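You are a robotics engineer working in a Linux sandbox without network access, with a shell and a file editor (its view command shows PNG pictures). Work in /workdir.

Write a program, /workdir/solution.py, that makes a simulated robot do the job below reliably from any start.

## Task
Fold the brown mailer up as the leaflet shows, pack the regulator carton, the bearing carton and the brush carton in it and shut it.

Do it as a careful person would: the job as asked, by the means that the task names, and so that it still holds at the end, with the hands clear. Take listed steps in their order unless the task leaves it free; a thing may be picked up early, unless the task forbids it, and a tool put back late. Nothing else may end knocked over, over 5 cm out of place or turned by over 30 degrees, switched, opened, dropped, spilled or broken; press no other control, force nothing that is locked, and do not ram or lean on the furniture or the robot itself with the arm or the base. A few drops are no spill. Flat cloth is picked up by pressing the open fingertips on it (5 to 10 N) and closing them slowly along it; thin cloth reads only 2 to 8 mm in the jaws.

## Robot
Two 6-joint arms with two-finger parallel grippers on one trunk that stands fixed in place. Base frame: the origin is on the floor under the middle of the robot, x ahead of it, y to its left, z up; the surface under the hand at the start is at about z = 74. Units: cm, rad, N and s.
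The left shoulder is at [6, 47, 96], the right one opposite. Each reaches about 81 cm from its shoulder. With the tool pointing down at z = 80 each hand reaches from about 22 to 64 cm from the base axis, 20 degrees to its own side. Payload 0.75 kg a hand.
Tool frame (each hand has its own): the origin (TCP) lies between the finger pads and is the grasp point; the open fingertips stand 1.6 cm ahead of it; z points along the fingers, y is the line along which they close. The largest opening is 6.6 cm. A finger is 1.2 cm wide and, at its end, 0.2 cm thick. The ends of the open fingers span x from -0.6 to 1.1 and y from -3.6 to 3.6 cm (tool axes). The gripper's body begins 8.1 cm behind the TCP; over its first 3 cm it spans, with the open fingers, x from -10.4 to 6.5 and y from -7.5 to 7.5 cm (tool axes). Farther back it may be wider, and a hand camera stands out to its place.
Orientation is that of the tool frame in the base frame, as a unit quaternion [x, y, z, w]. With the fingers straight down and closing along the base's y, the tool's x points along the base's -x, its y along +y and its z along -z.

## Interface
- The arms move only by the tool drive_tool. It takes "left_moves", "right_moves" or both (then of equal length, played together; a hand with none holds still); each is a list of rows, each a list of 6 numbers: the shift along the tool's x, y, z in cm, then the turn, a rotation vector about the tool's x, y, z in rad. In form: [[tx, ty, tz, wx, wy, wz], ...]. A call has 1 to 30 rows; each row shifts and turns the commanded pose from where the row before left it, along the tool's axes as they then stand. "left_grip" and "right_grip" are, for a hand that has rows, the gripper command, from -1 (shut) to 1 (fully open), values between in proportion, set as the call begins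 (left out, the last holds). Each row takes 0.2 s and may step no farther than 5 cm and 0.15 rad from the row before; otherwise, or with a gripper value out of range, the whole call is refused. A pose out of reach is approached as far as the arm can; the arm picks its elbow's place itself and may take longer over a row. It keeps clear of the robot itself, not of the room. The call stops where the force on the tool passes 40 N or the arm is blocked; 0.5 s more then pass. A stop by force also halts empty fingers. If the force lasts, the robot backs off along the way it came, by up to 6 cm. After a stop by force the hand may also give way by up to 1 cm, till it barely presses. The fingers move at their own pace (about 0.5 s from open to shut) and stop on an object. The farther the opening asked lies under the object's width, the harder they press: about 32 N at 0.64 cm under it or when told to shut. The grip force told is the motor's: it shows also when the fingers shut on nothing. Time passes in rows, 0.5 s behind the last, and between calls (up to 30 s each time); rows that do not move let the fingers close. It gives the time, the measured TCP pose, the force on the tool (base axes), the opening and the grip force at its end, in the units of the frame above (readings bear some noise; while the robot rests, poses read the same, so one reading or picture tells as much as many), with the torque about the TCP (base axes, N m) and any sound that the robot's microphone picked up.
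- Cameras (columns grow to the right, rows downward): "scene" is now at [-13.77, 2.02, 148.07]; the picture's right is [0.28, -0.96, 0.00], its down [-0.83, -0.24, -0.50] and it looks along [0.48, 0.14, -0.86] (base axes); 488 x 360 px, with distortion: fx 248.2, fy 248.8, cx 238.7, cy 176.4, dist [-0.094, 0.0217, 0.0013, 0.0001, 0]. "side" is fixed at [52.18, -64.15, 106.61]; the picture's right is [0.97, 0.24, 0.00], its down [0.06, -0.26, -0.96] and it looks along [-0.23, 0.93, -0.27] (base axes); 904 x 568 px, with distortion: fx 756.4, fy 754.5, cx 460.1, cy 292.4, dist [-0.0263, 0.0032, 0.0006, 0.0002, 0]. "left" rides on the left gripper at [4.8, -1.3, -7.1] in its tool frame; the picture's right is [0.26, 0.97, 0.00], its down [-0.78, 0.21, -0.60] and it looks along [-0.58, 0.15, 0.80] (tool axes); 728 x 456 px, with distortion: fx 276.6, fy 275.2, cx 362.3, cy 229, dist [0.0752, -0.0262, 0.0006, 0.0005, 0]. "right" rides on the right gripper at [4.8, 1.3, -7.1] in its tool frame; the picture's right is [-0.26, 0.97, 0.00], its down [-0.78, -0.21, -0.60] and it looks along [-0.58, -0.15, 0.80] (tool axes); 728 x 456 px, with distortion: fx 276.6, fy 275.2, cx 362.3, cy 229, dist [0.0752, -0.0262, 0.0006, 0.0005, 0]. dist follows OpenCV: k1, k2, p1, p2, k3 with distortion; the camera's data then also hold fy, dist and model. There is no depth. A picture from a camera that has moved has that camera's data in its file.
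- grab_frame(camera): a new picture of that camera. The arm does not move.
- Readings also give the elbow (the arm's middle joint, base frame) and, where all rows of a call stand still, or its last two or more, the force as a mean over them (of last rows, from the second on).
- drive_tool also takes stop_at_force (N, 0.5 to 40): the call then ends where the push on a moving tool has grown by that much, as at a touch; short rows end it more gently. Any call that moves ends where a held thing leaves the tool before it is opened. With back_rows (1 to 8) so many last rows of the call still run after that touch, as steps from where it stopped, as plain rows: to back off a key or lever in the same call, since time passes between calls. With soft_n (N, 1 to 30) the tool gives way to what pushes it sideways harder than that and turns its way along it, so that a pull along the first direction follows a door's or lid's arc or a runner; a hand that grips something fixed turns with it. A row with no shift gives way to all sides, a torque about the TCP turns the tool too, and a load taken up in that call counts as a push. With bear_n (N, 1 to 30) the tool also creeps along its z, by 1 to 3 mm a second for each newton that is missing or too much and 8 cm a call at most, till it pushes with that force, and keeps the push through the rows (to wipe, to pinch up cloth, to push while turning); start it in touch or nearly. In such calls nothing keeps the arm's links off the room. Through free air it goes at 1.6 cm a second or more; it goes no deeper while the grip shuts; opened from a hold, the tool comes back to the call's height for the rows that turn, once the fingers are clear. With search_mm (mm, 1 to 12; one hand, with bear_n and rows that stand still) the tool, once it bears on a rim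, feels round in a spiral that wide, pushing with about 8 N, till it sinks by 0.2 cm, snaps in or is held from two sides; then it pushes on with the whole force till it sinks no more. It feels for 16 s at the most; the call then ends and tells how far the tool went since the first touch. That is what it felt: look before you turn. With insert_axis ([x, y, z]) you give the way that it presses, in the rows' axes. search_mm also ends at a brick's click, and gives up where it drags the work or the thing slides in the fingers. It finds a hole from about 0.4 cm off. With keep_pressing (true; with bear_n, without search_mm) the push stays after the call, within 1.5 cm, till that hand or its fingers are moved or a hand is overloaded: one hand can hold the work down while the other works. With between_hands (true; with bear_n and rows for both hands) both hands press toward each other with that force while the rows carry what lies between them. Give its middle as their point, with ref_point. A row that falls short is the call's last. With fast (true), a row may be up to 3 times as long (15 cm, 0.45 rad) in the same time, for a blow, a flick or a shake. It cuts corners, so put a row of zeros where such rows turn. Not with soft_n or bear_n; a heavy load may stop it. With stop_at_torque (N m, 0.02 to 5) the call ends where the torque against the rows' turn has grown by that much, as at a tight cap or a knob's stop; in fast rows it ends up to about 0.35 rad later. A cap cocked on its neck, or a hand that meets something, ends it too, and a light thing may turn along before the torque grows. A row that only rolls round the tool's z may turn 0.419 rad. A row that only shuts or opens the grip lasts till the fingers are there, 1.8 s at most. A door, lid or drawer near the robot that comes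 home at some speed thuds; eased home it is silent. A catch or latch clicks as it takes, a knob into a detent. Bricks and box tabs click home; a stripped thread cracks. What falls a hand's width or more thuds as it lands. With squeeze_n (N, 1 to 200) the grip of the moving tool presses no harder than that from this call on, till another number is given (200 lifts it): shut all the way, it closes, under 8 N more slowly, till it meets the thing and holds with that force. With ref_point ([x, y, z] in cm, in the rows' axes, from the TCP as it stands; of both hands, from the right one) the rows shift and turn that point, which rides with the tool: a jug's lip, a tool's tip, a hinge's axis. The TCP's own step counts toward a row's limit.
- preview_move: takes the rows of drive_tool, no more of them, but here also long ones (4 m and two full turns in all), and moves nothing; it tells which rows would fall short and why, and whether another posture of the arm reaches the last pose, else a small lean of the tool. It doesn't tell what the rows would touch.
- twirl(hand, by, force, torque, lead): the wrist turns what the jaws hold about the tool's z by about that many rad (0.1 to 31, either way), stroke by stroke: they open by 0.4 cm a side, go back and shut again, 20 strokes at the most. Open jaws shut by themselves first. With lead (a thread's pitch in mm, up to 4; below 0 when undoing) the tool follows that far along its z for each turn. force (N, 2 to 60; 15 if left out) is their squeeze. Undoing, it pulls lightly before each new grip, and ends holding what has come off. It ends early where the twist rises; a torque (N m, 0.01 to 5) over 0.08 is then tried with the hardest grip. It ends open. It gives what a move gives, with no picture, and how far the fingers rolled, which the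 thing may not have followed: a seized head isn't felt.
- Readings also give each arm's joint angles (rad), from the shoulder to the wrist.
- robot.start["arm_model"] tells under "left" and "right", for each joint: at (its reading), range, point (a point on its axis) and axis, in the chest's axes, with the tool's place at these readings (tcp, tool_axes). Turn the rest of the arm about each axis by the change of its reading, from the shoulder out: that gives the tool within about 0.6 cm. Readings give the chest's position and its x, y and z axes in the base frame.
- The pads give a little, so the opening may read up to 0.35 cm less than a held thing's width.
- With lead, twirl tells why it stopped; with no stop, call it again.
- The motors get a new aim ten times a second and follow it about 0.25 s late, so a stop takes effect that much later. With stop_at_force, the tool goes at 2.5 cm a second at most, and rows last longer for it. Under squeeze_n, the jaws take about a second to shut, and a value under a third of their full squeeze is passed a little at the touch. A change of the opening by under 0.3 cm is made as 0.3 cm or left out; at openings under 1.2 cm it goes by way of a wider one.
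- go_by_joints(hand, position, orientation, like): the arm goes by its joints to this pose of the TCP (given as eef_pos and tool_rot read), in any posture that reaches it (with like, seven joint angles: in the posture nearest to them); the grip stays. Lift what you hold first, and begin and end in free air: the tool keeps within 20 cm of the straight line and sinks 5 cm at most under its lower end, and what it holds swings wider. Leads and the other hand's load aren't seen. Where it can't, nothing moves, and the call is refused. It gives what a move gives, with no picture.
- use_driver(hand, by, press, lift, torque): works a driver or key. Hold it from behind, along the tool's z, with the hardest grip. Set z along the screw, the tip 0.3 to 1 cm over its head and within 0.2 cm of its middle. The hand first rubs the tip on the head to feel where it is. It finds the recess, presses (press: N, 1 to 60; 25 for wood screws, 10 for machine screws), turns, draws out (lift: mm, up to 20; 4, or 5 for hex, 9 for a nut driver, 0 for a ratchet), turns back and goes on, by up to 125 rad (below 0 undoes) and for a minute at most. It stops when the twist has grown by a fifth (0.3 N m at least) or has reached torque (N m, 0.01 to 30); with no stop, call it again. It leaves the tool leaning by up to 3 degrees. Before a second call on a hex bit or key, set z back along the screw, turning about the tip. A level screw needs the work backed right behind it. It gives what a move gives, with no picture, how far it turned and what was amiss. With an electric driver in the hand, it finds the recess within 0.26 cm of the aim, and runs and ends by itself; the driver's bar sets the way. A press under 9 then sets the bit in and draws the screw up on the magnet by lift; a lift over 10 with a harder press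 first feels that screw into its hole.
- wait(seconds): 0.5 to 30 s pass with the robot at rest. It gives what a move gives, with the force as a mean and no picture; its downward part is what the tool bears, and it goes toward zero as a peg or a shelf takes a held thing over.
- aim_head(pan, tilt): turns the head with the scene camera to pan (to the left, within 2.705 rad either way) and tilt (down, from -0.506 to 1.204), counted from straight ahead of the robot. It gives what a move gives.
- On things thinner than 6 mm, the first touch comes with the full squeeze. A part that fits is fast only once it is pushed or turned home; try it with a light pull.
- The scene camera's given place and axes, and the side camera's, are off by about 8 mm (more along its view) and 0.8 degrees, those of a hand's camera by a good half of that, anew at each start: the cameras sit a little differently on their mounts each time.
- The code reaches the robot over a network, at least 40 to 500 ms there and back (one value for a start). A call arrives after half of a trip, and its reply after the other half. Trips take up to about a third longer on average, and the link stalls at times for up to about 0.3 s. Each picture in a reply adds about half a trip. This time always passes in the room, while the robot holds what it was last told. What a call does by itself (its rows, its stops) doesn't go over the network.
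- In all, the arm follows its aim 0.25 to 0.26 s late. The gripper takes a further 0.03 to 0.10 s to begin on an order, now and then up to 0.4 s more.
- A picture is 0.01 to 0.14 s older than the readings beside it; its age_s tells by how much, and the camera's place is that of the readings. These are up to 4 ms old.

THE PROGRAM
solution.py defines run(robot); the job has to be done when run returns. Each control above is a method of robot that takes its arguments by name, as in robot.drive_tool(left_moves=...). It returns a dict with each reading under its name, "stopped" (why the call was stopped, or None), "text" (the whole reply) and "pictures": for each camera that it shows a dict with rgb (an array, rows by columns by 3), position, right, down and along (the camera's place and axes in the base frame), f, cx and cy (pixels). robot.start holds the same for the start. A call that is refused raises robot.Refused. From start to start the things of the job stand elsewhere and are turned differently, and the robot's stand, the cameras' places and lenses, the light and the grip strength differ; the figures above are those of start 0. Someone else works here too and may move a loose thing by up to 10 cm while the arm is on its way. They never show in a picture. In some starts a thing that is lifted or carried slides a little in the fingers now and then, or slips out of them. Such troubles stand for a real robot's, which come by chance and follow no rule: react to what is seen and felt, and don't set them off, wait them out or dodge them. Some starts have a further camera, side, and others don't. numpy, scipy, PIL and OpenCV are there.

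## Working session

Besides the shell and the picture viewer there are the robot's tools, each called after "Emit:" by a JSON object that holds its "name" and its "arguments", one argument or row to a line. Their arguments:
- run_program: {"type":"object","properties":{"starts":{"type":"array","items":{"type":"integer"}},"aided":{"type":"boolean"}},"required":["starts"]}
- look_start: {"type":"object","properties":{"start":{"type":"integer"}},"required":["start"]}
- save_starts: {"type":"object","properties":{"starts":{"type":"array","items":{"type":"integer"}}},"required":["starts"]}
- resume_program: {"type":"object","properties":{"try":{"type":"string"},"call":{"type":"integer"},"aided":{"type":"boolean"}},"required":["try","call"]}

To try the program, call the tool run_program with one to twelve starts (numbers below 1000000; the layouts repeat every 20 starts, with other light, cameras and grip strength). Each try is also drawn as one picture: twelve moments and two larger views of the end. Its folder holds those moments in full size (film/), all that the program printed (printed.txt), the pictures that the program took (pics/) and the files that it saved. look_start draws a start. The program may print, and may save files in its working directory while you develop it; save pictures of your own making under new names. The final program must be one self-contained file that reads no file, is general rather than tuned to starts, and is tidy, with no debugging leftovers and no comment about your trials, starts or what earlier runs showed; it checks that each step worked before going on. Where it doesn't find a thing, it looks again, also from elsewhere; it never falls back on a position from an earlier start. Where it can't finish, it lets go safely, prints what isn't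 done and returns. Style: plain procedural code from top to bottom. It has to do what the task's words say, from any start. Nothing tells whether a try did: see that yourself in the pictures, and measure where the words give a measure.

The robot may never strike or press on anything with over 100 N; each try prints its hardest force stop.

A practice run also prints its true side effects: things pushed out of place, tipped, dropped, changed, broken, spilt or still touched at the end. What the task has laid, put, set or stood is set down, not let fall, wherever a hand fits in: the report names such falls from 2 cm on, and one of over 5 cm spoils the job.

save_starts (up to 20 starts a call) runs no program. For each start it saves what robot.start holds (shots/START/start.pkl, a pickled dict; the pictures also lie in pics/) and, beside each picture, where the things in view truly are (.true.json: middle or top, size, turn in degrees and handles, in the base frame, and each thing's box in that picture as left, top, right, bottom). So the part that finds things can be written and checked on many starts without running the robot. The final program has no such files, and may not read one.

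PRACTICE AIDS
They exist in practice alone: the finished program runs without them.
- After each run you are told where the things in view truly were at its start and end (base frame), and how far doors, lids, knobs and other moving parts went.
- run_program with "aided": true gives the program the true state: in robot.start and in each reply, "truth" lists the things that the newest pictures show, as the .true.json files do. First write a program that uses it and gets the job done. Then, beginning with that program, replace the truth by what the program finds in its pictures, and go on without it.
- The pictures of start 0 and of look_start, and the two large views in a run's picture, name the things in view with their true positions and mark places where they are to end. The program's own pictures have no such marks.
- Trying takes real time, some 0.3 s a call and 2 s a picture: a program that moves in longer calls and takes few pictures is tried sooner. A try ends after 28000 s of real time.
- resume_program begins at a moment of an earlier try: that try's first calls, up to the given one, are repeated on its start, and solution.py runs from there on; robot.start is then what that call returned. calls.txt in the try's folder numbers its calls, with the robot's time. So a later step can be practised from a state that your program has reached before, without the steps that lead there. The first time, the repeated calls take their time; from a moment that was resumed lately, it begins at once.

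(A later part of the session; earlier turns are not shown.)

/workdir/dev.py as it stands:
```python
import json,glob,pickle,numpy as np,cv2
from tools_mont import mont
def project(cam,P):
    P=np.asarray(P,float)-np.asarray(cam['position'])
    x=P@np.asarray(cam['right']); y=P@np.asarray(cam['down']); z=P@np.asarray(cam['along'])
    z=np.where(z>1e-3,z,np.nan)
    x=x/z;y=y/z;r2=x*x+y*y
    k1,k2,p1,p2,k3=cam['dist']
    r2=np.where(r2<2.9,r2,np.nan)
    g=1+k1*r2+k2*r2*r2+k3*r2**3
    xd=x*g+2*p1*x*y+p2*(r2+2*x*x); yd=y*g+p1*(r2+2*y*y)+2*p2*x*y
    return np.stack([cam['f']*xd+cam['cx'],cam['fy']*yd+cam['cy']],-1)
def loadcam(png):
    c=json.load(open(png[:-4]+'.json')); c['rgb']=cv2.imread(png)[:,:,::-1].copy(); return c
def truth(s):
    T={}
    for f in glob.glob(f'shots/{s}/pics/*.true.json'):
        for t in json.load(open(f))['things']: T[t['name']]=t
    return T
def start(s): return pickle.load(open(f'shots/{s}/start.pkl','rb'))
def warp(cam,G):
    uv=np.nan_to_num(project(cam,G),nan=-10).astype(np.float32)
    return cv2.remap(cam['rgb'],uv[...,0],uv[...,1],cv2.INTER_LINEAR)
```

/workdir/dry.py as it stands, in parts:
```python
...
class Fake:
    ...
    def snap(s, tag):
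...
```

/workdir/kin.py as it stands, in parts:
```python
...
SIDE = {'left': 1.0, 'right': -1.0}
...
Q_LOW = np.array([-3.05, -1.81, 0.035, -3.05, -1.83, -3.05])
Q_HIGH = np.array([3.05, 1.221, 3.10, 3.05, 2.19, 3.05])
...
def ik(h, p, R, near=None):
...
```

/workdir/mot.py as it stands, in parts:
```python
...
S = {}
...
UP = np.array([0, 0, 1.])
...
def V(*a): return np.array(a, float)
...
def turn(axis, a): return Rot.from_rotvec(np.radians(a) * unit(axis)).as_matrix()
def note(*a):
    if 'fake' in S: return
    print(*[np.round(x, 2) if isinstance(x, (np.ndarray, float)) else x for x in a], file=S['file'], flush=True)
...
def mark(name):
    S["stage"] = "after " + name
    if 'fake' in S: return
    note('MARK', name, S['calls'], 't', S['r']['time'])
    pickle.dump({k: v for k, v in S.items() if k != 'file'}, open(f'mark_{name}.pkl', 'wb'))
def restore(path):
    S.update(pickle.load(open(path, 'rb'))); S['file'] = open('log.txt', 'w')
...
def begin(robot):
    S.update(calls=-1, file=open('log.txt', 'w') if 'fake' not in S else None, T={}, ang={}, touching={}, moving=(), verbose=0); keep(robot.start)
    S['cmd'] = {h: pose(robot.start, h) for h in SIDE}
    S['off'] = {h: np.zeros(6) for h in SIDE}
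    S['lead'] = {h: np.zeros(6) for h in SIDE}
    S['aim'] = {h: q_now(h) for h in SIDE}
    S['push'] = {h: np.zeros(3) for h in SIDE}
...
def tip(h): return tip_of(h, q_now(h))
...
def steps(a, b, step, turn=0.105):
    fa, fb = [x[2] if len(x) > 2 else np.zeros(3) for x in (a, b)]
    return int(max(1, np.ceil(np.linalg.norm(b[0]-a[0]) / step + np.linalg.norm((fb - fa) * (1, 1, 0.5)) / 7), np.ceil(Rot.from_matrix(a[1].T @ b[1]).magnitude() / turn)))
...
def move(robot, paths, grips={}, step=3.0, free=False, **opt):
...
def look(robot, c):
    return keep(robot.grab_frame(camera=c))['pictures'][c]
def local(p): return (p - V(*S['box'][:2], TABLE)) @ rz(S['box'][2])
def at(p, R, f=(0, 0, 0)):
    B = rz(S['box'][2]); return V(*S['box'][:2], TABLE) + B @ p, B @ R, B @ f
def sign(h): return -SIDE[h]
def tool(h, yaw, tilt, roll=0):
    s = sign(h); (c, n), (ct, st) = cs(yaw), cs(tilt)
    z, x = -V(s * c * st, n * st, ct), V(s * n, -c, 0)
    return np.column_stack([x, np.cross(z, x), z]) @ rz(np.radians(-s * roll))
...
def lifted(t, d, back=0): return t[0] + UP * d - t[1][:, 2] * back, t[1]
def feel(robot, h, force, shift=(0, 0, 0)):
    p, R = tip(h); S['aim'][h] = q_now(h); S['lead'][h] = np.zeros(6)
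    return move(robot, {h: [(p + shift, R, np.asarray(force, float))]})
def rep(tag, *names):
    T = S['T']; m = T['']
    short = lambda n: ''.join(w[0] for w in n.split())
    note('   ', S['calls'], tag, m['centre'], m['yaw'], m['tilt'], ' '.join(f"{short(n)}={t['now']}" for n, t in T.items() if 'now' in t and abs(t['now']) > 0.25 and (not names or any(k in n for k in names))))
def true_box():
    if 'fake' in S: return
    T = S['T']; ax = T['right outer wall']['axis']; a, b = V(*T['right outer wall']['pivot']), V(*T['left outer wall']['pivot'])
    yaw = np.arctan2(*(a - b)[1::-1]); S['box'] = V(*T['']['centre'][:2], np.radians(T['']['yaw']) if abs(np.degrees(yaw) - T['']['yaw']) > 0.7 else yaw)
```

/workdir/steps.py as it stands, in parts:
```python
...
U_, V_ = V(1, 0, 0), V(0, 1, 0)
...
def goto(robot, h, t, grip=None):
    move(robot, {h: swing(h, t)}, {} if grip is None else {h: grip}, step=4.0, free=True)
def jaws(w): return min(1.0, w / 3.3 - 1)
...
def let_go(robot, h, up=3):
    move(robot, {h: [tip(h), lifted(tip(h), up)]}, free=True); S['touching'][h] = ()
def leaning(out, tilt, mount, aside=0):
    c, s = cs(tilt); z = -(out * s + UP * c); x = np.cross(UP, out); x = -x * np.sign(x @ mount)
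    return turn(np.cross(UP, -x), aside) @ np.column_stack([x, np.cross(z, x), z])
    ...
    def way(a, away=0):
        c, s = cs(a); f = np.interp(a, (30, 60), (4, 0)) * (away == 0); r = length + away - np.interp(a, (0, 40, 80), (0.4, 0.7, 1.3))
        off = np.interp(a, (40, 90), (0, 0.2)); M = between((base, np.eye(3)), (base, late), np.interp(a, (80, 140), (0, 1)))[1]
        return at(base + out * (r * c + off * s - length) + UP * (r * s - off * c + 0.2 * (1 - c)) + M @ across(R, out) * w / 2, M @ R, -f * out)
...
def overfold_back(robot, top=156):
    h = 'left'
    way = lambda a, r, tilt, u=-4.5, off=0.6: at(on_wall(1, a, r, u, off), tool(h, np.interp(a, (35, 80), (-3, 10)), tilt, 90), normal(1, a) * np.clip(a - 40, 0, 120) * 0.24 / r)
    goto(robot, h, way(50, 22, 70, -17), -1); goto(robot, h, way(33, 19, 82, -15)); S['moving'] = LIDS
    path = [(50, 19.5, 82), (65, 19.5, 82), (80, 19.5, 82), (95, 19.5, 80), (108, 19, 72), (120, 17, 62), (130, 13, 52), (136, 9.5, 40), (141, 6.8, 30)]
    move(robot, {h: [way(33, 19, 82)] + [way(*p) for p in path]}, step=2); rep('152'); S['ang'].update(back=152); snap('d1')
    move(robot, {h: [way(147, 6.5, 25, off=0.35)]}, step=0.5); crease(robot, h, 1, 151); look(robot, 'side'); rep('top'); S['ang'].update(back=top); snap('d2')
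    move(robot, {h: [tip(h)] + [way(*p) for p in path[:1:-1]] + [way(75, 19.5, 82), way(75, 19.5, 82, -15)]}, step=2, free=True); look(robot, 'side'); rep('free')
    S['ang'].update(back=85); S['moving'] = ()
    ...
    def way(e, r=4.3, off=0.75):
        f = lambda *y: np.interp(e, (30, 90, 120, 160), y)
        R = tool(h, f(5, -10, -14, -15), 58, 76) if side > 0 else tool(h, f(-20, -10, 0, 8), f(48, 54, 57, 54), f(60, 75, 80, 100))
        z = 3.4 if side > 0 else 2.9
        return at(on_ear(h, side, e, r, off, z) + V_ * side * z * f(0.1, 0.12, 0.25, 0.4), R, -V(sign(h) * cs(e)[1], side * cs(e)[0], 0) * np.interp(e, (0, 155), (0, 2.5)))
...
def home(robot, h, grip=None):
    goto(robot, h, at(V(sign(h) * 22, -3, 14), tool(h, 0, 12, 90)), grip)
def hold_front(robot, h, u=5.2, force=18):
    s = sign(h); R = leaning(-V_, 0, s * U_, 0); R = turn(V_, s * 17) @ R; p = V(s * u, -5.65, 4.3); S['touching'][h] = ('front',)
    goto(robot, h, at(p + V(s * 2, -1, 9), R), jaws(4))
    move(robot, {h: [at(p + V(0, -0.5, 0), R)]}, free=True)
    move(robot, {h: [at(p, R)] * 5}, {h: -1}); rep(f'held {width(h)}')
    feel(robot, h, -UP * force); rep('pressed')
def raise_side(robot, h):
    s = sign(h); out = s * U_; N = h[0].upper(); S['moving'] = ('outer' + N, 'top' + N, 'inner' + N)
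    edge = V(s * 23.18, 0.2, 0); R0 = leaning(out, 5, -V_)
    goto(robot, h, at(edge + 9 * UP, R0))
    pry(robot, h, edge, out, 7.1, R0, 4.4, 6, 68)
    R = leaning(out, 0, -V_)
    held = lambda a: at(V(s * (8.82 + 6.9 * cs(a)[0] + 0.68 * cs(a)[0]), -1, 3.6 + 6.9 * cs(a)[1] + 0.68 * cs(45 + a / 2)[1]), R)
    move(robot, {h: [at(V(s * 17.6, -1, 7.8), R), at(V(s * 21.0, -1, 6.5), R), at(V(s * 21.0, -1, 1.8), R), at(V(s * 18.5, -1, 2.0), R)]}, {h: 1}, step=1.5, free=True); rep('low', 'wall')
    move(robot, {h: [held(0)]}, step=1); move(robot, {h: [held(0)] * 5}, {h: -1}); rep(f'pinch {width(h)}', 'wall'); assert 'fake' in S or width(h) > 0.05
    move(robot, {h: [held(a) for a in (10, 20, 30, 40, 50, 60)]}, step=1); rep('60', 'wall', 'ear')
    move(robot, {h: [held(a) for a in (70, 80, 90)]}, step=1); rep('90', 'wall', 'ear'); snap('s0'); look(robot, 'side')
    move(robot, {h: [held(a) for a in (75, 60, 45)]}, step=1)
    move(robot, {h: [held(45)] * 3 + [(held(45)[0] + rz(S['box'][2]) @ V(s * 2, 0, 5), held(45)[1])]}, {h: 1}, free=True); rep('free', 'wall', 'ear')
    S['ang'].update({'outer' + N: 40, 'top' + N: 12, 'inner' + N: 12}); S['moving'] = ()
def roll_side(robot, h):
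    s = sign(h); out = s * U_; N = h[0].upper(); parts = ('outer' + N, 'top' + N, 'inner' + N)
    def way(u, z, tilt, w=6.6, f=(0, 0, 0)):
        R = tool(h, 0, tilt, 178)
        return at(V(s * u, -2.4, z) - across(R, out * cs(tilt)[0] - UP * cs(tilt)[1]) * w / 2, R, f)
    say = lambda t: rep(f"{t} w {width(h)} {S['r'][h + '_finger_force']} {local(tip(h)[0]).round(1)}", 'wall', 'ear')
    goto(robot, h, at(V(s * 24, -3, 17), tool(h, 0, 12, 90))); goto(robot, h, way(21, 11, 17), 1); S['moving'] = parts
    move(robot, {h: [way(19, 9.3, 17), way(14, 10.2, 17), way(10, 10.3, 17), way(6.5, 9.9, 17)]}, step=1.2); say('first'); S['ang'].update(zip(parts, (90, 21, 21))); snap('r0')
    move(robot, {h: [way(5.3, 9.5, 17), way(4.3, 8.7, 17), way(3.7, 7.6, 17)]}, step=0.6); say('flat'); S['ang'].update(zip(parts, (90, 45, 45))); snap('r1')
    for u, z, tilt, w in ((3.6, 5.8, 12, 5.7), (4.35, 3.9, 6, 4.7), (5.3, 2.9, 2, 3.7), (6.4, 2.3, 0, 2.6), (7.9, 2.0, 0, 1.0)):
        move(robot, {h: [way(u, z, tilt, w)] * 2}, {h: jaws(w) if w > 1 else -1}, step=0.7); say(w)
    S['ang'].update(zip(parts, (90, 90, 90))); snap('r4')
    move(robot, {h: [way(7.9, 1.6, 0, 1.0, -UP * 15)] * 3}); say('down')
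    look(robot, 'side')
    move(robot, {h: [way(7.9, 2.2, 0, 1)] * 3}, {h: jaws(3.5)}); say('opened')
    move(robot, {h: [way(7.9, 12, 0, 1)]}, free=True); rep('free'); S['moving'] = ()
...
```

```bash
cd /workdir; cut -c1-190 runs/036_start10/log.txt | sed 's/\[38\.[0-9], 6\.[0-9], 74\.[12]\]//' | tail -75
```

```text
    56 28 144 [-4.8 -0.3  4.4] F [16.9, -5.5, 13.4]  -90.0 0 bw=148.4 rfe=1.4 rbe=-25.0 lbe=-25.0
    57 31 146 [-5.  -0.6  4.2] F [16.6, -3.6, 17.2]  -90.0 0 bw=150.4 rfe=1.4 rbe=-30.4 lbe=-30.4
    58 31 148 [-5.1 -0.7  4. ] F [15.8, -4.8, 17.1]  -90.0 0 bw=151.8 rfe=1.4 rbe=-36.8 lbe=-36.8
    59 31 150 [-5.2 -0.9  3.8] F [16.1, -5.7, 15.6]  -90.0 0 bw=154.1 rfe=1.4 rbe=-45.1 lbe=-45.1
    60 top  -90.0 0 bw=154.2 rfe=1.4 rbe=-45.7 lbe=-45.7 rwt=1.6 llw=5.6 l=2.0 tf=1.2 rlw=-1.1
    62 free  -90.0 0 bw=89.5 rfe=1.4 rbe=-25.9 lbe=-25.9 rwt=1.6 llw=5.6 l=2.0 tf=0.6 rlw=-1.0
MARK d 62 t 141.9
  edge 0.99 -0.07 z -0.12 -0.07 load 8.0 4.1
    72 12 load 11  -91.0 0 fw=7.6 bw=89.2 rfe=1.3 rbe=-25.9 lbe=-25.9 rwt=1.6 llw=5.6 l=1.4 tf=0.6 rlw=-1.0
    73 25 load 10  -92.0 0 fw=19.2 bw=89.2 rfe=1.3 rbe=-25.9 lbe=-25.9 rwt=1.6 llw=5.6 l=1.4 tf=0.6 rlw=-1.0
    74 36 load 8  -92.0 0 fw=31.0 bw=89.2 rfe=1.3 rbe=-25.9 lbe=-25.9 rwt=1.6 llw=5.6 l=1.4 tf=0.6 rlw=-1.0
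    75 set  -92.0 0 fw=10.4 bw=89.2 rfe=1.3 rbe=-25.9 lbe=-25.9 rwt=1.6 llw=5.6 l=1.4 tf=0.6 rlw=-1.0
    78 40 [38.6, 6.8, 74.5] -92.0 2 fw=36.1 bw=89.1 row=2.0 rfe=1.3 rbe=-25.9 lbe=-25.9 rwt=1.6 llw=5.6 l=1.4 tf=0.6 rlw=-1.0
    79 110  -92.0 0 fw=94.9 bw=89.1 rfe=-1.1 rbe=-25.9 lbe=-25.9 rwt=1.6 llw=5.6 l=1.4 tf=0.6 rlw=-1.0
    80 free  -92.0 0 fw=45.6 bw=89.0 rfe=-1.1 rbe=-25.9 lbe=-25.9 rwt=1.6 llw=5.6 l=1.4 tf=0.6 rlw=-1.0
    82 150  -92.0 0 fw=134.7 bw=89.0 rfe=-1.1 rbe=-25.9 lbe=-25.9 rwt=1.6 llw=5.6 l=1.3 tf=0.6 rlw=-1.0
    84 14 141 [ 4.  -0.7  4.1] F [-2.9, -5.8, 3.7]  -92.0 0 fw=141.2 bw=89.0 rfe=-9.4 rbe=-25.9 lfe=-9.3 lbe=-25.9
    85 22 143 [ 4.  -0.7  4. ] F [-6.7, -5.9, 7.2]  -92.0 0 fw=142.5 bw=89.0 rfe=-11.4 rbe=-25.9 lfe=-11.4 lbe=-25.9
    86 28 144 [ 3.9 -0.4  3.8] F [-11.9, -7.3, 12.3]  -92.0 0 fw=145.0 bw=89.0 rfe=-15.6 rbe=-25.9 lfe=-15.6 lbe=-25.9
    86 top  -92.0 0 fw=145.0 bw=89.0 rfe=-15.6 rbe=-25.9 lfe=-15.6 lbe=-25.9 rwt=1.6 llw=5.6 l=1.3 tf=0.6 rlw=-1.0
    87 free  -92.0 0 fw=81.7 bw=89.0 rfe=-5.9 rbe=-25.9 lfe=-5.9 lbe=-25.9 rwt=1.6 llw=5.6 l=1.3 tf=0.6 rlw=-1.0
MARK f 87 t 191.8
    92 30  -92.0 0 bw=89.1 rbe=-25.9 lbe=28.7
    93 90  -92.0 0 bw=89.1 rbe=-25.9 lbe=82.8
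    94 135  -92.0 0 bw=77.2 rbe=-25.9 lbe=128.6
    95 160  -92.0 0 bw=77.2 rbe=-25.9 lbe=159.3
    96 free  -92.0 0 bw=77.2 rbe=-25.9 lbe=80.8
    99 30  -92.0 0 fw=84.5 rfe=-5.9 lfe=12.1
    100 90  -92.0 0 fw=89.8 rfe=-5.9 lfe=76.5
    101 135  -92.0 0 fw=71.7 rfe=-5.9 lfe=136.8
    102 160  -92.0 0 fw=66.1 rfe=-5.9 lfe=170.8
    103 free  -92.0 0 fw=66.1 rfe=-5.9 lfe=87.7
MARK e2 103 t 230.0
    108 held 0.21 [38.5, 6.8, 74.3] -91.0 1 fw=87.3 bw=78.3 row=0.5 rfe=-5.8 rbe=-25.6 lfe=87.7 lbe=80.8 rwt=1.7 llw=5.6 l=1.1 tf=0.6 rlw=-0.9
    109 pressed  -91.0 0 fw=87.7 bw=78.3 rfe=-5.8 rbe=-25.6 lfe=87.7 lbe=80.7 rwt=1.7 llw=5.6 l=1.1 tf=0.6 rlw=-0.9
MARK e3 110 t 246.7
    113 30  -91.0 0 bw=88.6 rbe=17.3 lbe=80.7
    114 90  -91.0 0 bw=90.1 rbe=79.0 lbe=80.7
    115 135  -91.0 0 bw=71.7 rbe=129.9 lbe=80.7
    116 160  -91.0 0 bw=63.4 rbe=156.3 lbe=80.7
    117 free  -91.0 0 bw=63.4 rbe=79.0 lbe=80.7
    120 30  -91.0 0 fw=88.4 rfe=17.9 lfe=87.7
    121 90  -91.0 0 fw=88.5 rfe=88.0 lfe=87.7
    122 135  -91.0 0 fw=88.4 rfe=146.1 lfe=87.7
    123 160  -91.0 0 fw=87.7 rfe=160.6 lfe=87.7
    124 free  -91.0 0 fw=87.9 rfe=83.8 lfe=87.7
MARK e4 126 t 281.8
  edge 1.04 -0.01 z -0.03 -0.16 load 3.5 2.1
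   force 10.0 load 8.0 [-0.08  0.03  0.  ]
    133 6 load 9.0 [-0.14  0.07  0.48]  -91.0 0 fw=88.7 bw=64.8 row=1.8 rwt=1.0
    134 12 load 5.0 [-0.22  0.12  1.49]  -91.0 0 fw=88.8 bw=64.8 row=2.0 rwt=4.6 riw=4.4
    135 25 load 5.0 [-0.69  0.13  2.98]  -91.0 0 fw=88.8 bw=64.8 row=1.4 rwt=11.5 riw=11.4
    136 36 load 3.5 [-1.46  0.11  4.25]  -91.0 0 fw=88.8 bw=64.8 rwt=20.1 riw=17.3
    137 68 load 1.5 [-4.36  0.03  5.75]  -91.0 0 fw=88.7 bw=64.8 row=6.2 rwt=42.9 riw=16.2
    138 low  -91.0 0 fw=88.6 bw=65.0 rwt=17.3 riw=5.3
    140 pinch 0.2 [38.6, 7.1, 74.2] -90.0 0 fw=89.2 bw=65.5 row=5.0 rwt=59.7 riw=23.3
    141 60 [38.4, 7.0, 74.3] -91.0 1 fw=90.2 bw=65.5 row=59.4 low=0.7 rfe=87.5 rbe=79.0 lfe=87.6 lbe=80.7 rwt=22.3 riw=7.0
    142 90 [38.6, 7.1, 74.3] -90.0 1 fw=89.5 bw=65.5 row=86.5 low=0.7 rfe=89.2 rbe=87.9 lfe=87.6 lbe=80.7 rwt=9.2 riw=-5.2
    145 free [38.5, 7.1, 74.2] -91.0 0 fw=88.8 bw=66.8 row=39.6 low=0.6 rfe=84.0 rbe=79.0 lfe=87.6 lbe=80.7 rwt=28.3 riw=4.0
MARK s1 145 t 317.5
    148 pushed [38.5, 7.1, 74.2] -91.0 1 fw=89.4 bw=90.6 row=39.6 low=0.6 rfe=83.8 rbe=79.0 lfe=87.6 lbe=80.6 rwt=28.3 llw=5.6 l=3.7 tf=0.5 rlw=-0.9 riw=4.0
    149 free [38.5, 7.1, 74.2] -91.0 0 fw=88.7 bw=89.5 row=39.6 low=0.6 rwt=28.3 riw=4.0
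MARK rb 150 t 332.7
    153 first w 6.58 0.1 [ 9.9 -2.1  9. ] [38.5, 7.1, 74.2] -91.0 0 fw=88.7 bw=86.4 row=84.0 low=0.6 rfe=89.0 rbe=88.7 lfe=87.6 lbe=80.6 rwt=42.8 riw=7.9
    154 flat w 6.57 0.0 [ 6.9 -1.9  6.9] [38.5, 7.1, 74.2] -91.0 0 fw=88.7 bw=86.4 row=90.4 low=0.6 rfe=90.0 rbe=90.0 lfe=87.6 lbe=80.6 rwt=66.7 riw=14.1
    155 5.7 w 5.67 0.1 [ 6.5 -1.9  5.4] [38.5, 7.1, 74.2] -91.0 0 fw=88.7 bw=86.4 row=90.3 low=0.6 rfe=89.9 rbe=89.9 lfe=87.6 lbe=80.6 rwt=87.0 riw=15.4
    156 4.7 w 4.68 0.4 [ 6.6 -2.   4. ] [38.5, 7.1, 74.2] -91.0 0 fw=88.7 bw=86.3 row=90.3 low=0.6 rfe=89.9 rbe=89.9 lfe=87.6 lbe=80.6 rwt=99.4 riw=23.5
    157 3.7 w 3.7 1.5 [ 7.  -1.9  3.3] [38.5, 7.1, 74.1] -91.0 0 fw=88.7 bw=86.4 row=90.3 low=0.6 rfe=90.0 rbe=90.0 lfe=87.6 lbe=80.6 rwt=99.4 riw=40.4
158 r aim [ 7.7  -2.45  2.3 ] err [-0.09  0.63  0.39] F [-2.  2.  2.] w 2.44 stopped in row 3 (right hand): the held thing left the tool; the commanded pose is now the measured one
    158 2.6 w 2.44 2.0 [ 7.6 -1.8  2.7] [38.6, 7.2, 74.1] -90.0 0 fw=88.7 bw=86.4 row=90.3 low=0.5 rfe=89.9 rbe=89.9 lfe=87.6 lbe=80.6 rwt=99.1 riw=60.0
    159 1.0 w 1.81 18.9 [ 8.  -1.9  2.8] [38.5, 7.1, 74.1] -91.0 0 fw=88.9 bw=86.3 row=89.1 low=0.5 rfe=89.4 rbe=89.4 lfe=87.6 lbe=80.6 rwt=85.0 riw=81.7
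    160 down w 1.8 18.5 [ 8.  -2.   2.7] [38.5, 7.1, 74.2] -91.0 0 fw=88.9 bw=86.3 row=89.1 low=0.5 rfe=89.4 rbe=89.4 lfe=87.6 lbe=80.6 rwt=84.8 riw=82.1
    162 opened w 3.54 0.6 [ 8.6 -2.9  1.2]  -92.0 0 fw=88.9 bw=86.3 row=89.1 low=0.4 rfe=89.4 rbe=89.4 lfe=87.6 lbe=80.6 rwt=85.4 riw=81.2
    163 free  -92.0 0 fw=88.8 bw=86.3 row=50.5 low=0.4 rfe=85.6 rbe=83.3 lfe=87.6 lbe=80.6 rwt=55.7 llw=5.6 l=1.0 tf=0.5 rlw=-0.9 riw=44.5
MARK s2 164 t 355.2
```

```bash
cd /workdir
python - <<'E'
s=open('/workdir/steps.py').read()
a=s.index("    for u, z, tilt, w in ((3.6, 5.8"); b=s.index("    look(robot, 'side')\n    move(robot, {h: [way(7.9, 2.2")
s=s[:a]+'''    for u, z, tilt, w in ((3.6, 5.8, 12, 5.7), (4.2, 3.6, 6, 4.8), (5.0, 2.3, 2, 4.0), (5.8, 1.6, 0, 3.2)):
        move(robot, {h: [way(u, z, tilt, w)] * 2}, {h: jaws(w)}, step=0.7); say(w)
    z = local(tip(h)[0])[2]
    move(robot, {h: [way(7.0, z + 0.2, 0, 2.0), way(7.9, z + 0.5, 0, 1.0), way(7.9, z + 0.7, 0, 1.0)]}, {h: -1}); say('shut')
    move(robot, {h: [way(7.9, z + 0.7, 0, 1.0)] * 2}); say('wait')
    S['ang'].update(zip(parts, (90, 90, 90))); snap('r4')
    move(robot, {h: [way(7.9, z, 0, 1.0, -UP * 15)] * 3}); say('down')
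'''+s[b:]
open('/workdir/steps.py','w').write(s)
E
cat > solution.py <<'E'
import sys; sys.path.insert(0,'/workdir')
from steps import *
def run(robot):
    begin(robot)
    if 'fake' in S:
        S['box']=V(38.5,6.4,np.radians(-90)); S['ang']=dict(front=85,back=88,frontearL=85,frontearR=85,backearL=80,backearR=80,outerR=38,topR=17,innerR=17); home(robot,'right'); home(robot,'left'); hold_front(robot,'left')
    else: restore('/workdir/runs/036_start10/mark_rb.pkl')
    roll_side(robot,'right'); look(robot,'side'); mark('s2')
E
python dry.py 10 2>&1 | tail -1
```

```text
time 46 calls 22
```

Emit:
{"name": "resume_program", "arguments": {
  "try": "runs/036_start10",
  "call": 150,
  "aided": true
}}

```text
start 10: the program ran to its end; ended at 356 s after 15 calls; force stops 0; side effects: mailer front is still touched; picture: runs/037_start10/film.png
truly, at the start (base frame, cm): brown mailer middle [35.5, 1.3, 74.1], turned -93.0 degrees; regulator carton middle [36.8, -30.8, 75.0], turned 1.0 degrees; brown mailer inside top [35.9, 1.3, 74.3], turned -93.0 degrees; bearing carton middle [62.8, -21.8, 74.8], turned 87.0 degrees; brush carton middle [48.1, -28.0, 74.8], turned 67.0 degrees; brown mailer front wall middle [26.4, 1.7, 74.1], turned to -0.0 degrees (shut 90.0, open 0.0); brown mailer back wall middle [44.6, 0.9, 74.1], turned to -0.0 degrees (shut 90.0, open 0.0); brown mailer right outer wall middle [34.9, -10.9, 74.1], turned to -0.0 degrees (shut 90.0, open 0.0); brown mailer left outer wall middle [36.0, 13.6, 74.1], turned to -0.0 degrees (shut 90.0, open 0.0); large heat sink middle [39.2, -43.3, 75.4], turned -84.0 degrees; brown mailer right front ear middle [26.0, -9.3, 74.1], turned to -0.0 degrees (shut 90.0, open 0.0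); brown mailer right back ear middle [43.9, -10.1, 74.1], turned to 0.0 degrees (shut 90.0, open 0.0); brown mailer left front ear middle [27.0, 12.7, 74.1], turned to -0.0 degrees (shut 90.0, open 0.0); lead frame middle [49.9, -44.6, 74.4], turned -98.0 degrees; brown mailer left back ear middle [44.9, 11.9, 74.1], turned to 0.0 degrees (shut 90.0, open 0.0); brown mailer right wall top middle [34.8, -14.7, 74.1], turned to 0.0 degrees (shut 90.0, open 0.0)
truly, at the end (base frame, cm): brown mailer middle [38.4, 7.0, 74.2], turned -92.0 degrees; regulator carton middle [36.8, -30.8, 75.0], turned 1.0 degrees; brown mailer inside top [38.8, 7.0, 74.3], turned -92.0 degrees; bearing carton middle [62.8, -21.8, 74.8], turned 87.0 degrees; brush carton middle [48.1, -28.0, 74.8], turned 67.0 degrees; brown mailer left front ear middle [35.4, 15.7, 77.5], turned to 87.6 degrees (shut 90.0, open 0.0); brown mailer front wall middle [32.7, 7.2, 77.6], turned to 89.0 degrees (shut 90.0, open 0.0); brown mailer right wall top middle [38.1, -1.5, 81.1], turned to 78.5 degrees (shut 90.0, open 0.0); brown mailer right lid wing middle [44.4, -3.4, 86.5], turned to -0.8 degrees (shut 90.0, open 0.0); brown mailer right inner wall middle [38.1, -1.1, 77.8], turned to 100.8 degrees (shut 90.0, open 0.0); brown mailer right outer wall middle [38.1, -1.9, 77.6], turned to 89.7 degrees (shut 90.0, open 0.0); brown mailer left back ear middle [42.0, 15.8, 77.6], turned to 80.6 degrees (shut 90.0, open 0.0); brown mailer left outer wall middle [38.7, 19.3, 74.2], turned to 0.5 degrees (shut 90.0, open 0.0); brown mailer right back ear middle [41.5, -1.6, 77.6], turned to 89.5 degrees (shut 90.0, open 0.0); brown mailer lid middle [44.7, 6.8, 86.5], turned to 1.2 degrees (shut 90.0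, open 0.0); brown mailer back wall middle [44.2, 6.8, 77.6], turned to 86.3 degrees (shut 90.0, open 0.0)
truly, parts that move: brown mailer front wall turns from 90 (shut) to 0 (open) degrees: -0 at the start, -0.1 to 145 on the way, 89 at the end; brown mailer back wall turns from 90 (shut) to 0 (open) degrees: -0 at the start, -0.1 to 154.2 on the way, 86.3 at the end; brown mailer right outer wall turns from 90 (shut) to 0 (open) degrees: -0 at the start, -0.2 to 90.4 on the way, 89.7 at the end; brown mailer left outer wall turns from 90 (shut) to 0 (open) degrees: -0 at the start, -0 to 0.7 on the way, 0.5 at the end; brown mailer right front ear turns from 90 (shut) to 0 (open) degrees: -0 at the start, -15.6 to 160.6 on the way, 89.5 at the end; brown mailer right back ear turns from 90 (shut) to 0 (open) degrees: 0 at the start, -45.7 to 156.3 on the way, 89.5 at the end; brown mailer left front ear turns from 90 (shut) to 0 (open) degrees: -0 at the start, -15.6 to 170.8 on the way, 87.6 at the end; brown mailer left back ear turns from 90 (shut) to 0 (open) degrees: 0 at the start, -45.7 to 159.3 on the way, 80.6 at the end
```

```bash
cd /workdir; cut -c1-220 runs/037_start10/log.txt | sed 's/lfe=[0-9.]* lbe=[0-9.]*//' 
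```

```text
    153 first w 6.58 0.1 [ 9.9 -2.   9. ] [38.5, 7.1, 74.2] -91.0 0 fw=88.7 bw=86.4 row=84.1 low=0.6 rfe=89.0 rbe=88.7  rwt=42.5 riw=7.8
    154 flat w 6.57 0.0 [ 7.  -1.8  6.8] [38.5, 7.1, 74.2] -91.0 0 fw=88.7 bw=86.4 row=90.4 low=0.6 rfe=90.0 rbe=90.0  rwt=66.6 riw=14.1
    155 5.7 w 5.67 0.2 [ 6.6 -1.8  5.4] [38.5, 7.1, 74.2] -91.0 0 fw=88.7 bw=86.4 row=90.3 low=0.6 rfe=89.9 rbe=89.9  rwt=87.7 riw=14.6
    156 4.8 w 4.79 0.3 [ 6.5 -1.9  3.7] [38.5, 7.1, 74.2] -91.0 0 fw=88.7 bw=86.4 row=90.3 low=0.6 rfe=89.9 rbe=89.9  rwt=99.4 riw=25.7
    157 4.0 w 4.08 0.6 [ 6.9 -1.8  2.6] [38.5, 7.1, 74.2] -91.0 0 fw=88.7 bw=86.4 row=90.3 low=0.6 rfe=89.9 rbe=89.9  rwt=99.2 riw=43.2
    158 3.2 w 3.21 1.0 [ 7.3 -1.7  1.9] [38.5, 7.1, 74.1] -91.0 0 fw=88.7 bw=86.4 row=90.3 low=0.5 rfe=89.9 rbe=89.9  rwt=99.2 riw=55.1
    159 shut w 0.82 25.7 [ 8.5 -2.1  2.3] [38.4, 7.0, 74.2] -92.0 0 fw=89.0 bw=86.3 row=90.0 low=0.5 rfe=89.6 rbe=89.6  rwt=70.0 riw=110.1
    160 wait w 0.82 26.5 [ 8.5 -2.1  2.3] [38.4, 7.0, 74.2] -92.0 0 fw=89.0 bw=86.3 row=90.0 low=0.5 rfe=89.6 rbe=89.6  rwt=70.0 riw=110.1
    161 down w 0.84 25.7 [ 8.5 -2.   2.2] [38.4, 7.0, 74.1] -92.0 0 fw=88.9 bw=86.3 row=90.3 low=0.5 rfe=89.8 rbe=89.9  rwt=75.9 riw=104.3
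    163 opened w 3.54 0.0 [ 9.1 -2.3  1.2] [38.4, 7.0, 74.2] -92.0 0 fw=89.0 bw=86.3 row=89.7 low=0.5 rfe=89.5 rbe=89.5  rwt=78.2 riw=101.1
    164 free [38.4, 7.0, 74.2] -92.0 0 fw=89.0 bw=86.3 row=89.7 low=0.5 rfe=89.5 rbe=89.5  rwt=78.5 llw=5.6 l=1.2 tf=0.5 rlw=-0.8 riw=100.8
MARK s2 165 t 356.4
```

```bash
cd /workdir
python - <<'E'
s=open('/workdir/steps.py').read()
s=s.replace("def hold_front(robot, h, u=5.2, force=18):\n    s = sign(h); R = leaning(-V_, 0, s * U_, 0); R = turn(V_, s * 17) @ R; p = V(s * u, -5.65, 4.3)","def hold_front(robot, h, u=5.0, force=18):\n    s = sign(h); R = leaning(-V_, 0, s * U_, 0); R = turn(V_, s * 17) @ R; p = V(s * u, -5.65, 4.8)")
s+='''def seat(robot, h, u=8.5):
    s = sign(h); R = tool(h, 0, 0, 178); N = h[0].upper(); S['moving'] = ('outer' + N, 'top' + N, 'inner' + N)
    move(robot, {h: [at(V(s * u, -2.2, 9), R)] * 3}, {h: -1}, free=True)
    move(robot, {h: [at(V(s * u, -2.2, 7.3), R, -4 * UP)]}, step=0.5); rep(f'on {local(tip(h)[0]).round(2)}', 'wall')
    for f in (10, 20): feel(robot, h, -UP * f); rep(f'{f} {local(tip(h)[0]).round(2)}', 'wall')
    note(list(S['r'].keys()), S['r']['text'][-300:]); let_go(robot, h, 4); rep('seated', 'wall'); S['moving'] = ()
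def leave_front(robot, h):
    t = tip(h); move(robot, {h: [t] * 3 + [lifted(t, 0, 6)]}, {h: jaws(3)}, free=True); S['touching'][h] = (); rep('left alone')
'''
open('/workdir/steps.py','w').write(s)
E
cat > solution.py <<'E'
import sys; sys.path.insert(0,'/workdir')
from steps import *
def run(robot):
    begin(robot)
    if 'fake' in S:
        S['box']=V(38.5,6.4,np.radians(-90)); S['ang']=dict(front=88,back=88,frontearL=85,frontearR=90,backearL=80,backearR=90,outerR=90,topR=90,innerR=90); home(robot,'right'); home(robot,'left'); hold_front(robot,'left'); goto(robot,'right',at(V(8.5,-2,12),tool('right',0,0,178)))
    else: restore('/workdir/runs/037_start10/mark_s2.pkl'); true_box()
    seat(robot,'right'); home(robot,'right'); hold_front(robot,'right'); leave_front(robot,'left'); home(robot,'left'); mark('h2')
    raise_side(robot,'left'); mark('s3'); roll_side(robot,'left'); seat(robot,'left'); leave_front(robot,'right'); home(robot,'left'); home(robot,'right'); look(robot,'side'); look(robot,'scene'); rep('end'); mark('box')
E
python dry.py 10 2>&1 | cut -c1-150 | grep -v snap | tail -32
```

```text
   call 1 None {'hands': 0.8}
   call 2 None {'lf:tuck': 0.7}
   call 5 None {'lf:frontearL': 1.0}
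   call 6 None {'lf:frontearL': 0.9}
   call 7 None {'lf:frontearL': 0.9}
   call 10 None {'rf:frontearR': 0.5}
   call 11 None {'rf:frontearR': 0.5}
   call 12 None {'rf:frontearR': 0.5}
   call 13 None {'rf:frontearR': 0.5}
   call 17 None {'rf:frontearR': 0.9, 'rf:outerR': 1.0, 'rf:topR': 0.4, 'rf:innerR': 0.4}
   call 18 None {'rf:frontearR': 0.8, 'rf:outerR': 1.0, 'rf:topR': 0.4, 'rf:innerR': 0.4}
   call 19 None {'rf:frontearR': 0.8, 'rf:outerR': 1.0, 'rf:topR': 0.4, 'rf:innerR': 0.4}
   call 20 None {'lf:frontearL': 1.0}
   call 33 after h2 {'lb:wingL': 0.6}
   call 35 after h2 {'lb:wingL': 0.5}
   call 36 after h2 {'lb:wingL': 0.5}
   call 37 after h2 {'lb:wingL': 0.5}
   call 38 after h2 {'lb:tuck': 0.7}
   call 40 after h2 {'lb:tuck': 0.7}
[('run', 9), ('roll_side', 192), ('goto', 7)] left cannot reach [36.  30.6 84. ] [ 0.   -0.29 -0.96] [ 0.3260879   0.12291442  2.19449161  0.40938428 
time 103 calls 42
```

```bash
cd /workdir; cat > tmp/t1.py <<'E'
import sys; sys.path.insert(0,'/workdir')
from steps import *
print(Q_LOW,Q_HIGH)
for cy in (0,7):
  S['box']=V(38.5,cy,np.radians(-90))
  for h in SIDE:
    for u,z,tilt in ((24,10,17),(17,9.3,17),(10,9,17),(7,6.7,17),(24,10,10),(10,9,10),(24,4,0),(8.5,2,0)):
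        t=at(V(sign(h)*u,-2.4,z),tool(h,0,tilt,178)); q=ik(h,t[0]-1.6*t[1][:,2],t[1],None)
        print(cy,h,u,z,tilt,None if q is None else q.round(2))
E
python tmp/t1.py; cat kin.py
```

```text
[-3.05  -1.81   0.035 -3.05  -1.83  -3.05 ] [3.05  1.221 3.1   3.05  2.19  3.05 ]
0 left 24 10 17 [ 0.51  0.2   2.09  0.39  0.75 -2.87]
0 left 17 9.3 17 [ 0.67  0.31  1.94  0.35  0.74 -2.68]
0 left 10 9 17 [ 0.8   0.44  1.73  0.3   0.78 -2.5 ]
0 left 7 6.7 17 [ 0.84  0.54  1.64  0.29  0.75 -2.46]
0 left 24 10 10 [ 0.57  0.22  2.03  0.2   0.81 -2.67]
0 left 10 9 10 [ 0.84  0.48  1.63  0.15  0.9  -2.36]
0 left 24 4 0 [ 0.65  0.4   1.98 -0.    0.76 -2.45]
0 left 8.5 2 0 [ 0.91  0.72  1.46 -0.    0.96 -2.2 ]
0 right 24 10 17 [ 0.51  0.2   2.09  0.39  0.75 -2.87]
0 right 17 9.3 17 [ 0.67  0.31  1.94  0.35  0.74 -2.68]
0 right 10 9 17 [ 0.8   0.44  1.73  0.3   0.78 -2.5 ]
0 right 7 6.7 17 [ 0.84  0.54  1.64  0.29  0.75 -2.46]
0 right 24 10 10 [ 0.57  0.22  2.03  0.2   0.81 -2.67]
0 right 10 9 10 [ 0.84  0.48  1.63  0.15  0.9  -2.36]
0 right 24 4 0 [ 0.65  0.4   1.98  0.    0.76 -2.45]
0 right 8.5 2 0 [ 0.91  0.72  1.46  0.    0.96 -2.2 ]
7 left 24 10 17 [ 0.31  0.12  2.2   0.41  0.77 -3.08]
7 left 17 9.3 17 [ 0.51  0.21  2.09  0.39  0.73 -2.88]
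7 left 10 9 17 [ 0.67  0.32  1.94  0.35  0.73 -2.69]
7 left 7 6.7 17 [ 0.73  0.42  1.87  0.35  0.69 -2.64]
7 left 24 10 10 [ 0.39  0.13  2.16  0.23  0.8  -2.87]
7 left 10 9 10 [ 0.72  0.35  1.86  0.18  0.82 -2.5 ]
7 left 24 4 0 [ 0.49  0.31  2.14 -0.    0.69 -2.62]
7 left 8.5 2 0 [ 0.81  0.58  1.73 -0.    0.83 -2.3 ]
7 right 24 10 17 [ 0.67  0.3   1.93  0.34  0.76 -2.67]
7 right 17 9.3 17 [ 0.8   0.44  1.73  0.29  0.79 -2.5 ]
7 right 10 9 17 [ 0.9   0.59  1.46  0.24  0.87 -2.35]
7 right 7 6.7 17 [ 0.93  0.7   1.34  0.23  0.87 -2.3 ]
7 right 24 10 10 [ 0.72  0.33  1.85  0.17  0.85 -2.5 ]
7 right 10 9 10 [ 0.93  0.64  1.34  0.12  1.02 -2.24]
7 right 24 4 0 [ 0.78  0.51  1.78  0.    0.85 -2.32]
7 right 8.5 2 0 [ 0.99  0.9   1.1   0.    1.15 -2.12]
import numpy as np
from scipy.spatial.transform import Rotation as Rot

SIDE = {'left': 1.0, 'right': -1.0}
UPPER, BEND, FORE, HAND = 30.594, 0.1974, 30.0, 19.97
Q_LOW = np.array([-3.05, -1.81, 0.035, -3.05, -1.83, -3.05])
Q_HIGH = np.array([3.05, 1.221, 3.10, 3.05, 2.19, 3.05])

def rx(a):
    c, s = np.cos(a), np.sin(a); return np.array([[1, 0, 0], [0, c, -s], [0, s, c]])
def ry(a):
    c, s = np.cos(a), np.sin(a); return np.array([[c, 0, s], [0, 1, 0], [-s, 0, c]])
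def rz(a):
    c, s = np.cos(a), np.sin(a); return np.array([[c, -s, 0], [s, c, 0], [0, 0, 1]])
def shoulder(h): return np.array([6.0, 47.0 * SIDE[h], 96.0])
def fk(h, q, links=False):
    s = -SIDE[h]
    A = rz(s * q[0])
    e = shoulder(h) + A @ ry(q[1] + BEND) @ [0, 0, UPPER]
    F = A @ ry(q[1] + q[2])
    w = e + F[:, 2] * FORE
    R = F @ rz(s * q[3]) @ ry(q[4]) @ rz(s * q[5])
    if links: return e, w, w + R[:, 2] * HAND, R
    return w + R[:, 2] * HAND, R
def ik(h, p, R, near=None):
    s = -SIDE[h]
    d = np.asarray(p) - R[:, 2] * HAND - shoulder(h)
    az = np.arctan2(d[1], d[0]); r = np.hypot(d[0], d[1]); L = np.hypot(r, d[2])
    if L > UPPER + FORE - 0.02: return None
    up = np.arctan2(r, d[2]) - np.arccos(np.clip((UPPER**2 + L*L - FORE**2) / (2*UPPER*L), -1, 1))
    fo = np.arctan2(r - UPPER*np.sin(up), d[2] - UPPER*np.cos(up))
    M = (rz(az) @ ry(fo)).T @ R
    b = np.arccos(np.clip(M[2, 2], -1, 1)); a = np.arctan2(M[1, 2], M[0, 2]); c = np.arctan2(M[2, 1], -M[2, 0])
    wrap = lambda x: (x + np.pi) % (2*np.pi) - np.pi
    c1 = np.array([s*az, up - BEND, fo - up + BEND, s*a, b, s*c])
    c2 = np.array([s*az, up - BEND, fo - up + BEND, s*wrap(a+np.pi), -b, s*wrap(c+np.pi)])
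    if near is None: return c1
    return min((c1, c2), key=lambda q: np.abs(q - near).sum())
def joints(r, h): return np.array(r[h + '_joint angles'])[[0, 1, 3, 4, 5, 6]]
def pose(r, h): return np.array(r[h + '_eef_pos']), Rot.from_quat(r[h + '_tool_rot']).as_matrix()
def axes(h, q):
    s = -SIDE[h]
    A = rz(s * q[0]); F = A @ ry(q[1] + q[2]); G = F @ rz(s * q[3]); R = G @ ry(q[4])
    e, w, p, _ = fk(h, q, True)
    return np.array([[0, 0, s], A[:, 1], A[:, 1], s * F[:, 2], G[:, 1], s * R[:, 2]]), np.array([shoulder(h), shoulder(h), e, w, w, w])
def jac(h, q, p):
    a, o = axes(h, q)
    return np.vstack([np.cross(a, p - o).T, a.T])
```

```bash
cd /workdir; python - <<'E'
s=open('/workdir/steps.py').read()
s=s.replace("goto(robot, h, way(21, 11, 17), 1)","goto(robot, h, way(21, 11, 8), 1)").replace("[way(19, 9.3, 17), way(14, 10.2, 17)","[way(19, 9.3, 10), way(14, 10.2, 16)")
a=s.index("def raise_side("); b=s.index("def roll_side(")
s=s[:a]+s[a:b].replace(", -1, ",", -2.2, ")+s[b:]
open('/workdir/steps.py','w').write(s)
E
python dry.py 10 2>&1 | cut -c1-150 | grep -v snap | tail -19
```

```text
   call 17 None {'rf:frontearR': 0.9, 'rf:outerR': 1.0, 'rf:topR': 0.4, 'rf:innerR': 0.4}
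   call 18 None {'rf:frontearR': 0.8, 'rf:outerR': 1.0, 'rf:topR': 0.4, 'rf:innerR': 0.4}
   call 19 None {'rf:frontearR': 0.8, 'rf:outerR': 1.0, 'rf:topR': 0.4, 'rf:innerR': 0.4}
   call 20 None {'lf:frontearL': 1.0}
   call 33 after h2 {'lb:wingL': 0.6}
   call 46 after s3 {'lf:frontearL': 0.2}
   call 47 after s3 {'lf:frontearL': -0.1}
   call 48 after s3 {'lf:front': 0.9, 'lf:frontearL': -0.1, 'lf:backearL': 0.9}
   call 49 after s3 {'lf:front': 0.7, 'lf:frontearL': -0.1, 'lf:backearL': 0.7}
   call 50 after s3 {'lf:front': 0.7, 'lf:frontearL': -0.1, 'lf:backearL': 0.6}
   call 51 after s3 {'lf:front': 0.9, 'lf:frontearL': -0.1, 'lf:backearL': 0.8}
   call 52 after s3 {'lf:front': 0.7, 'lf:frontearL': -0.1, 'lf:backearL': 0.6}
   call 54 after s3 {'lf:front': 0.8}
   call 57 after s3 {'lf:frontearL': 0.5}
   call 58 after s3 {'lf:frontearL': 0.5}
   call 59 after s3 {'lf:frontearL': 0.5}
   call 60 after s3 {'lf:frontearL': 0.5}
   call 61 after s3 {'rf:frontearR': 0.9, 'rf:outerR': 1.0, 'rf:topR': 0.4, 'rf:innerR': 0.4}
time 149 calls 66
```

Emit:
{"name": "resume_program", "arguments": {
  "try": "runs/037_start10",
  "call": 165,
  "aided": true
}}

```text
start 10: the program ran to its end; ended at 473 s after 58 calls; force stops 0; side effects: none; picture: runs/038_start10/film.png
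truly, at the start (base frame, cm): brown mailer middle [35.5, 1.3, 74.1], turned -93.0 degrees; regulator carton middle [36.8, -30.8, 75.0], turned 1.0 degrees; brown mailer inside top [35.9, 1.3, 74.3], turned -93.0 degrees; bearing carton middle [62.8, -21.8, 74.8], turned 87.0 degrees; brush carton middle [48.1, -28.0, 74.8], turned 67.0 degrees; brown mailer front wall middle [26.4, 1.7, 74.1], turned to -0.0 degrees (shut 90.0, open 0.0); brown mailer back wall middle [44.6, 0.9, 74.1], turned to -0.0 degrees (shut 90.0, open 0.0); brown mailer right outer wall middle [34.9, -10.9, 74.1], turned to -0.0 degrees (shut 90.0, open 0.0); brown mailer left outer wall middle [36.0, 13.6, 74.1], turned to -0.0 degrees (shut 90.0, open 0.0); large heat sink middle [39.2, -43.3, 75.4], turned -84.0 degrees; brown mailer right front ear middle [26.0, -9.3, 74.1], turned to -0.0 degrees (shut 90.0, open 0.0); brown mailer right back ear middle [43.9, -10.1, 74.1], turned to 0.0 degrees (shut 90.0, open 0.0); brown mailer left front ear middle [27.0, 12.7, 74.1], turned to -0.0 degrees (shut 90.0, open 0.0); lead frame middle [49.9, -44.6, 74.4], turned -98.0 degrees; brown mailer left back ear middle [44.9, 11.9, 74.1], turned to 0.0 degrees (shut 90.0, open 0.0); brown mailer right wall top middle [34.8, -14.7, 74.1], turned to 0.0 degrees (shut 90.0, open 0.0)
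truly, at the end (base frame, cm): brown mailer middle [37.9, 7.1, 74.1], turned -89.0 degrees; regulator carton middle [36.8, -30.8, 75.0], turned 1.0 degrees; brown mailer inside top [38.3, 7.1, 74.3], turned -89.0 degrees; bearing carton middle [62.8, -21.8, 74.8], turned 87.0 degrees; brush carton middle [48.1, -28.0, 74.8], turned 67.0 degrees; brown mailer left wall top middle [37.7, 20.7, 79.5], turned to 38.7 degrees (shut 90.0, open 0.0); brown mailer left inner wall middle [37.7, 17.9, 81.7], turned to 61.7 degrees (shut 90.0, open 0.0); brown mailer left lid wing middle [43.4, 17.5, 86.5], turned to 5.6 degrees (shut 90.0, open 0.0); brown mailer right lid wing middle [44.0, -3.0, 86.5], turned to -0.8 degrees (shut 90.0, open 0.0); brown mailer right wall top middle [38.0, -1.4, 81.1], turned to 81.5 degrees (shut 90.0, open 0.0); brown mailer left outer wall middle [37.7, 18.3, 76.7], turned to 47.0 degrees (shut 90.0, open 0.0); brown mailer left front ear middle [34.6, 15.7, 77.5], turned to 87.7 degrees (shut 90.0, open 0.0); brown mailer right outer wall middle [38.0, -1.7, 77.6], turned to 89.6 degrees (shut 90.0, open 0.0); brown mailer left back ear middle [41.0, 15.9, 77.5], turned to 84.6 degrees (shut 90.0, open 0.0); brown mailer lid middle [43.8, 7.2, 86.5], turned to 0.9 degrees (shut 90.0, open 0.0); brown mailer tuck flap middle [43.9, 7.2, 95.1], turned to 0.4 degrees (shut 90.0, open 0.0)
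truly, parts that move: brown mailer front wall turns from 90 (shut) to 0 (open) degrees: -0 at the start, -0 to 90 on the way, 89.7 at the end; brown mailer back wall turns from 90 (shut) to 0 (open) degrees: -0 at the start, -0 to 89.5 on the way, 88.3 at the end; brown mailer right outer wall turns from 90 (shut) to 0 (open) degrees: -0 at the start, -0 to 90.4 on the way, 89.6 at the end; brown mailer left outer wall turns from 90 (shut) to 0 (open) degrees: -0 at the start, -0 to 90.4 on the way, 47 at the end; brown mailer right front ear turns from 90 (shut) to 0 (open) degrees: -0 at the start, -0 to 90 on the way, 89.5 at the end; brown mailer right back ear turns from 90 (shut) to 0 (open) degrees: 0 at the start, 0 to 90 on the way, 89.5 at the end; brown mailer left front ear turns from 90 (shut) to 0 (open) degrees: -0 at the start, -0 to 90 on the way, 87.7 at the end; brown mailer left back ear turns from 90 (shut) to 0 (open) degrees: 0 at the start, 0 to 90 on the way, 84.6 at the end
```

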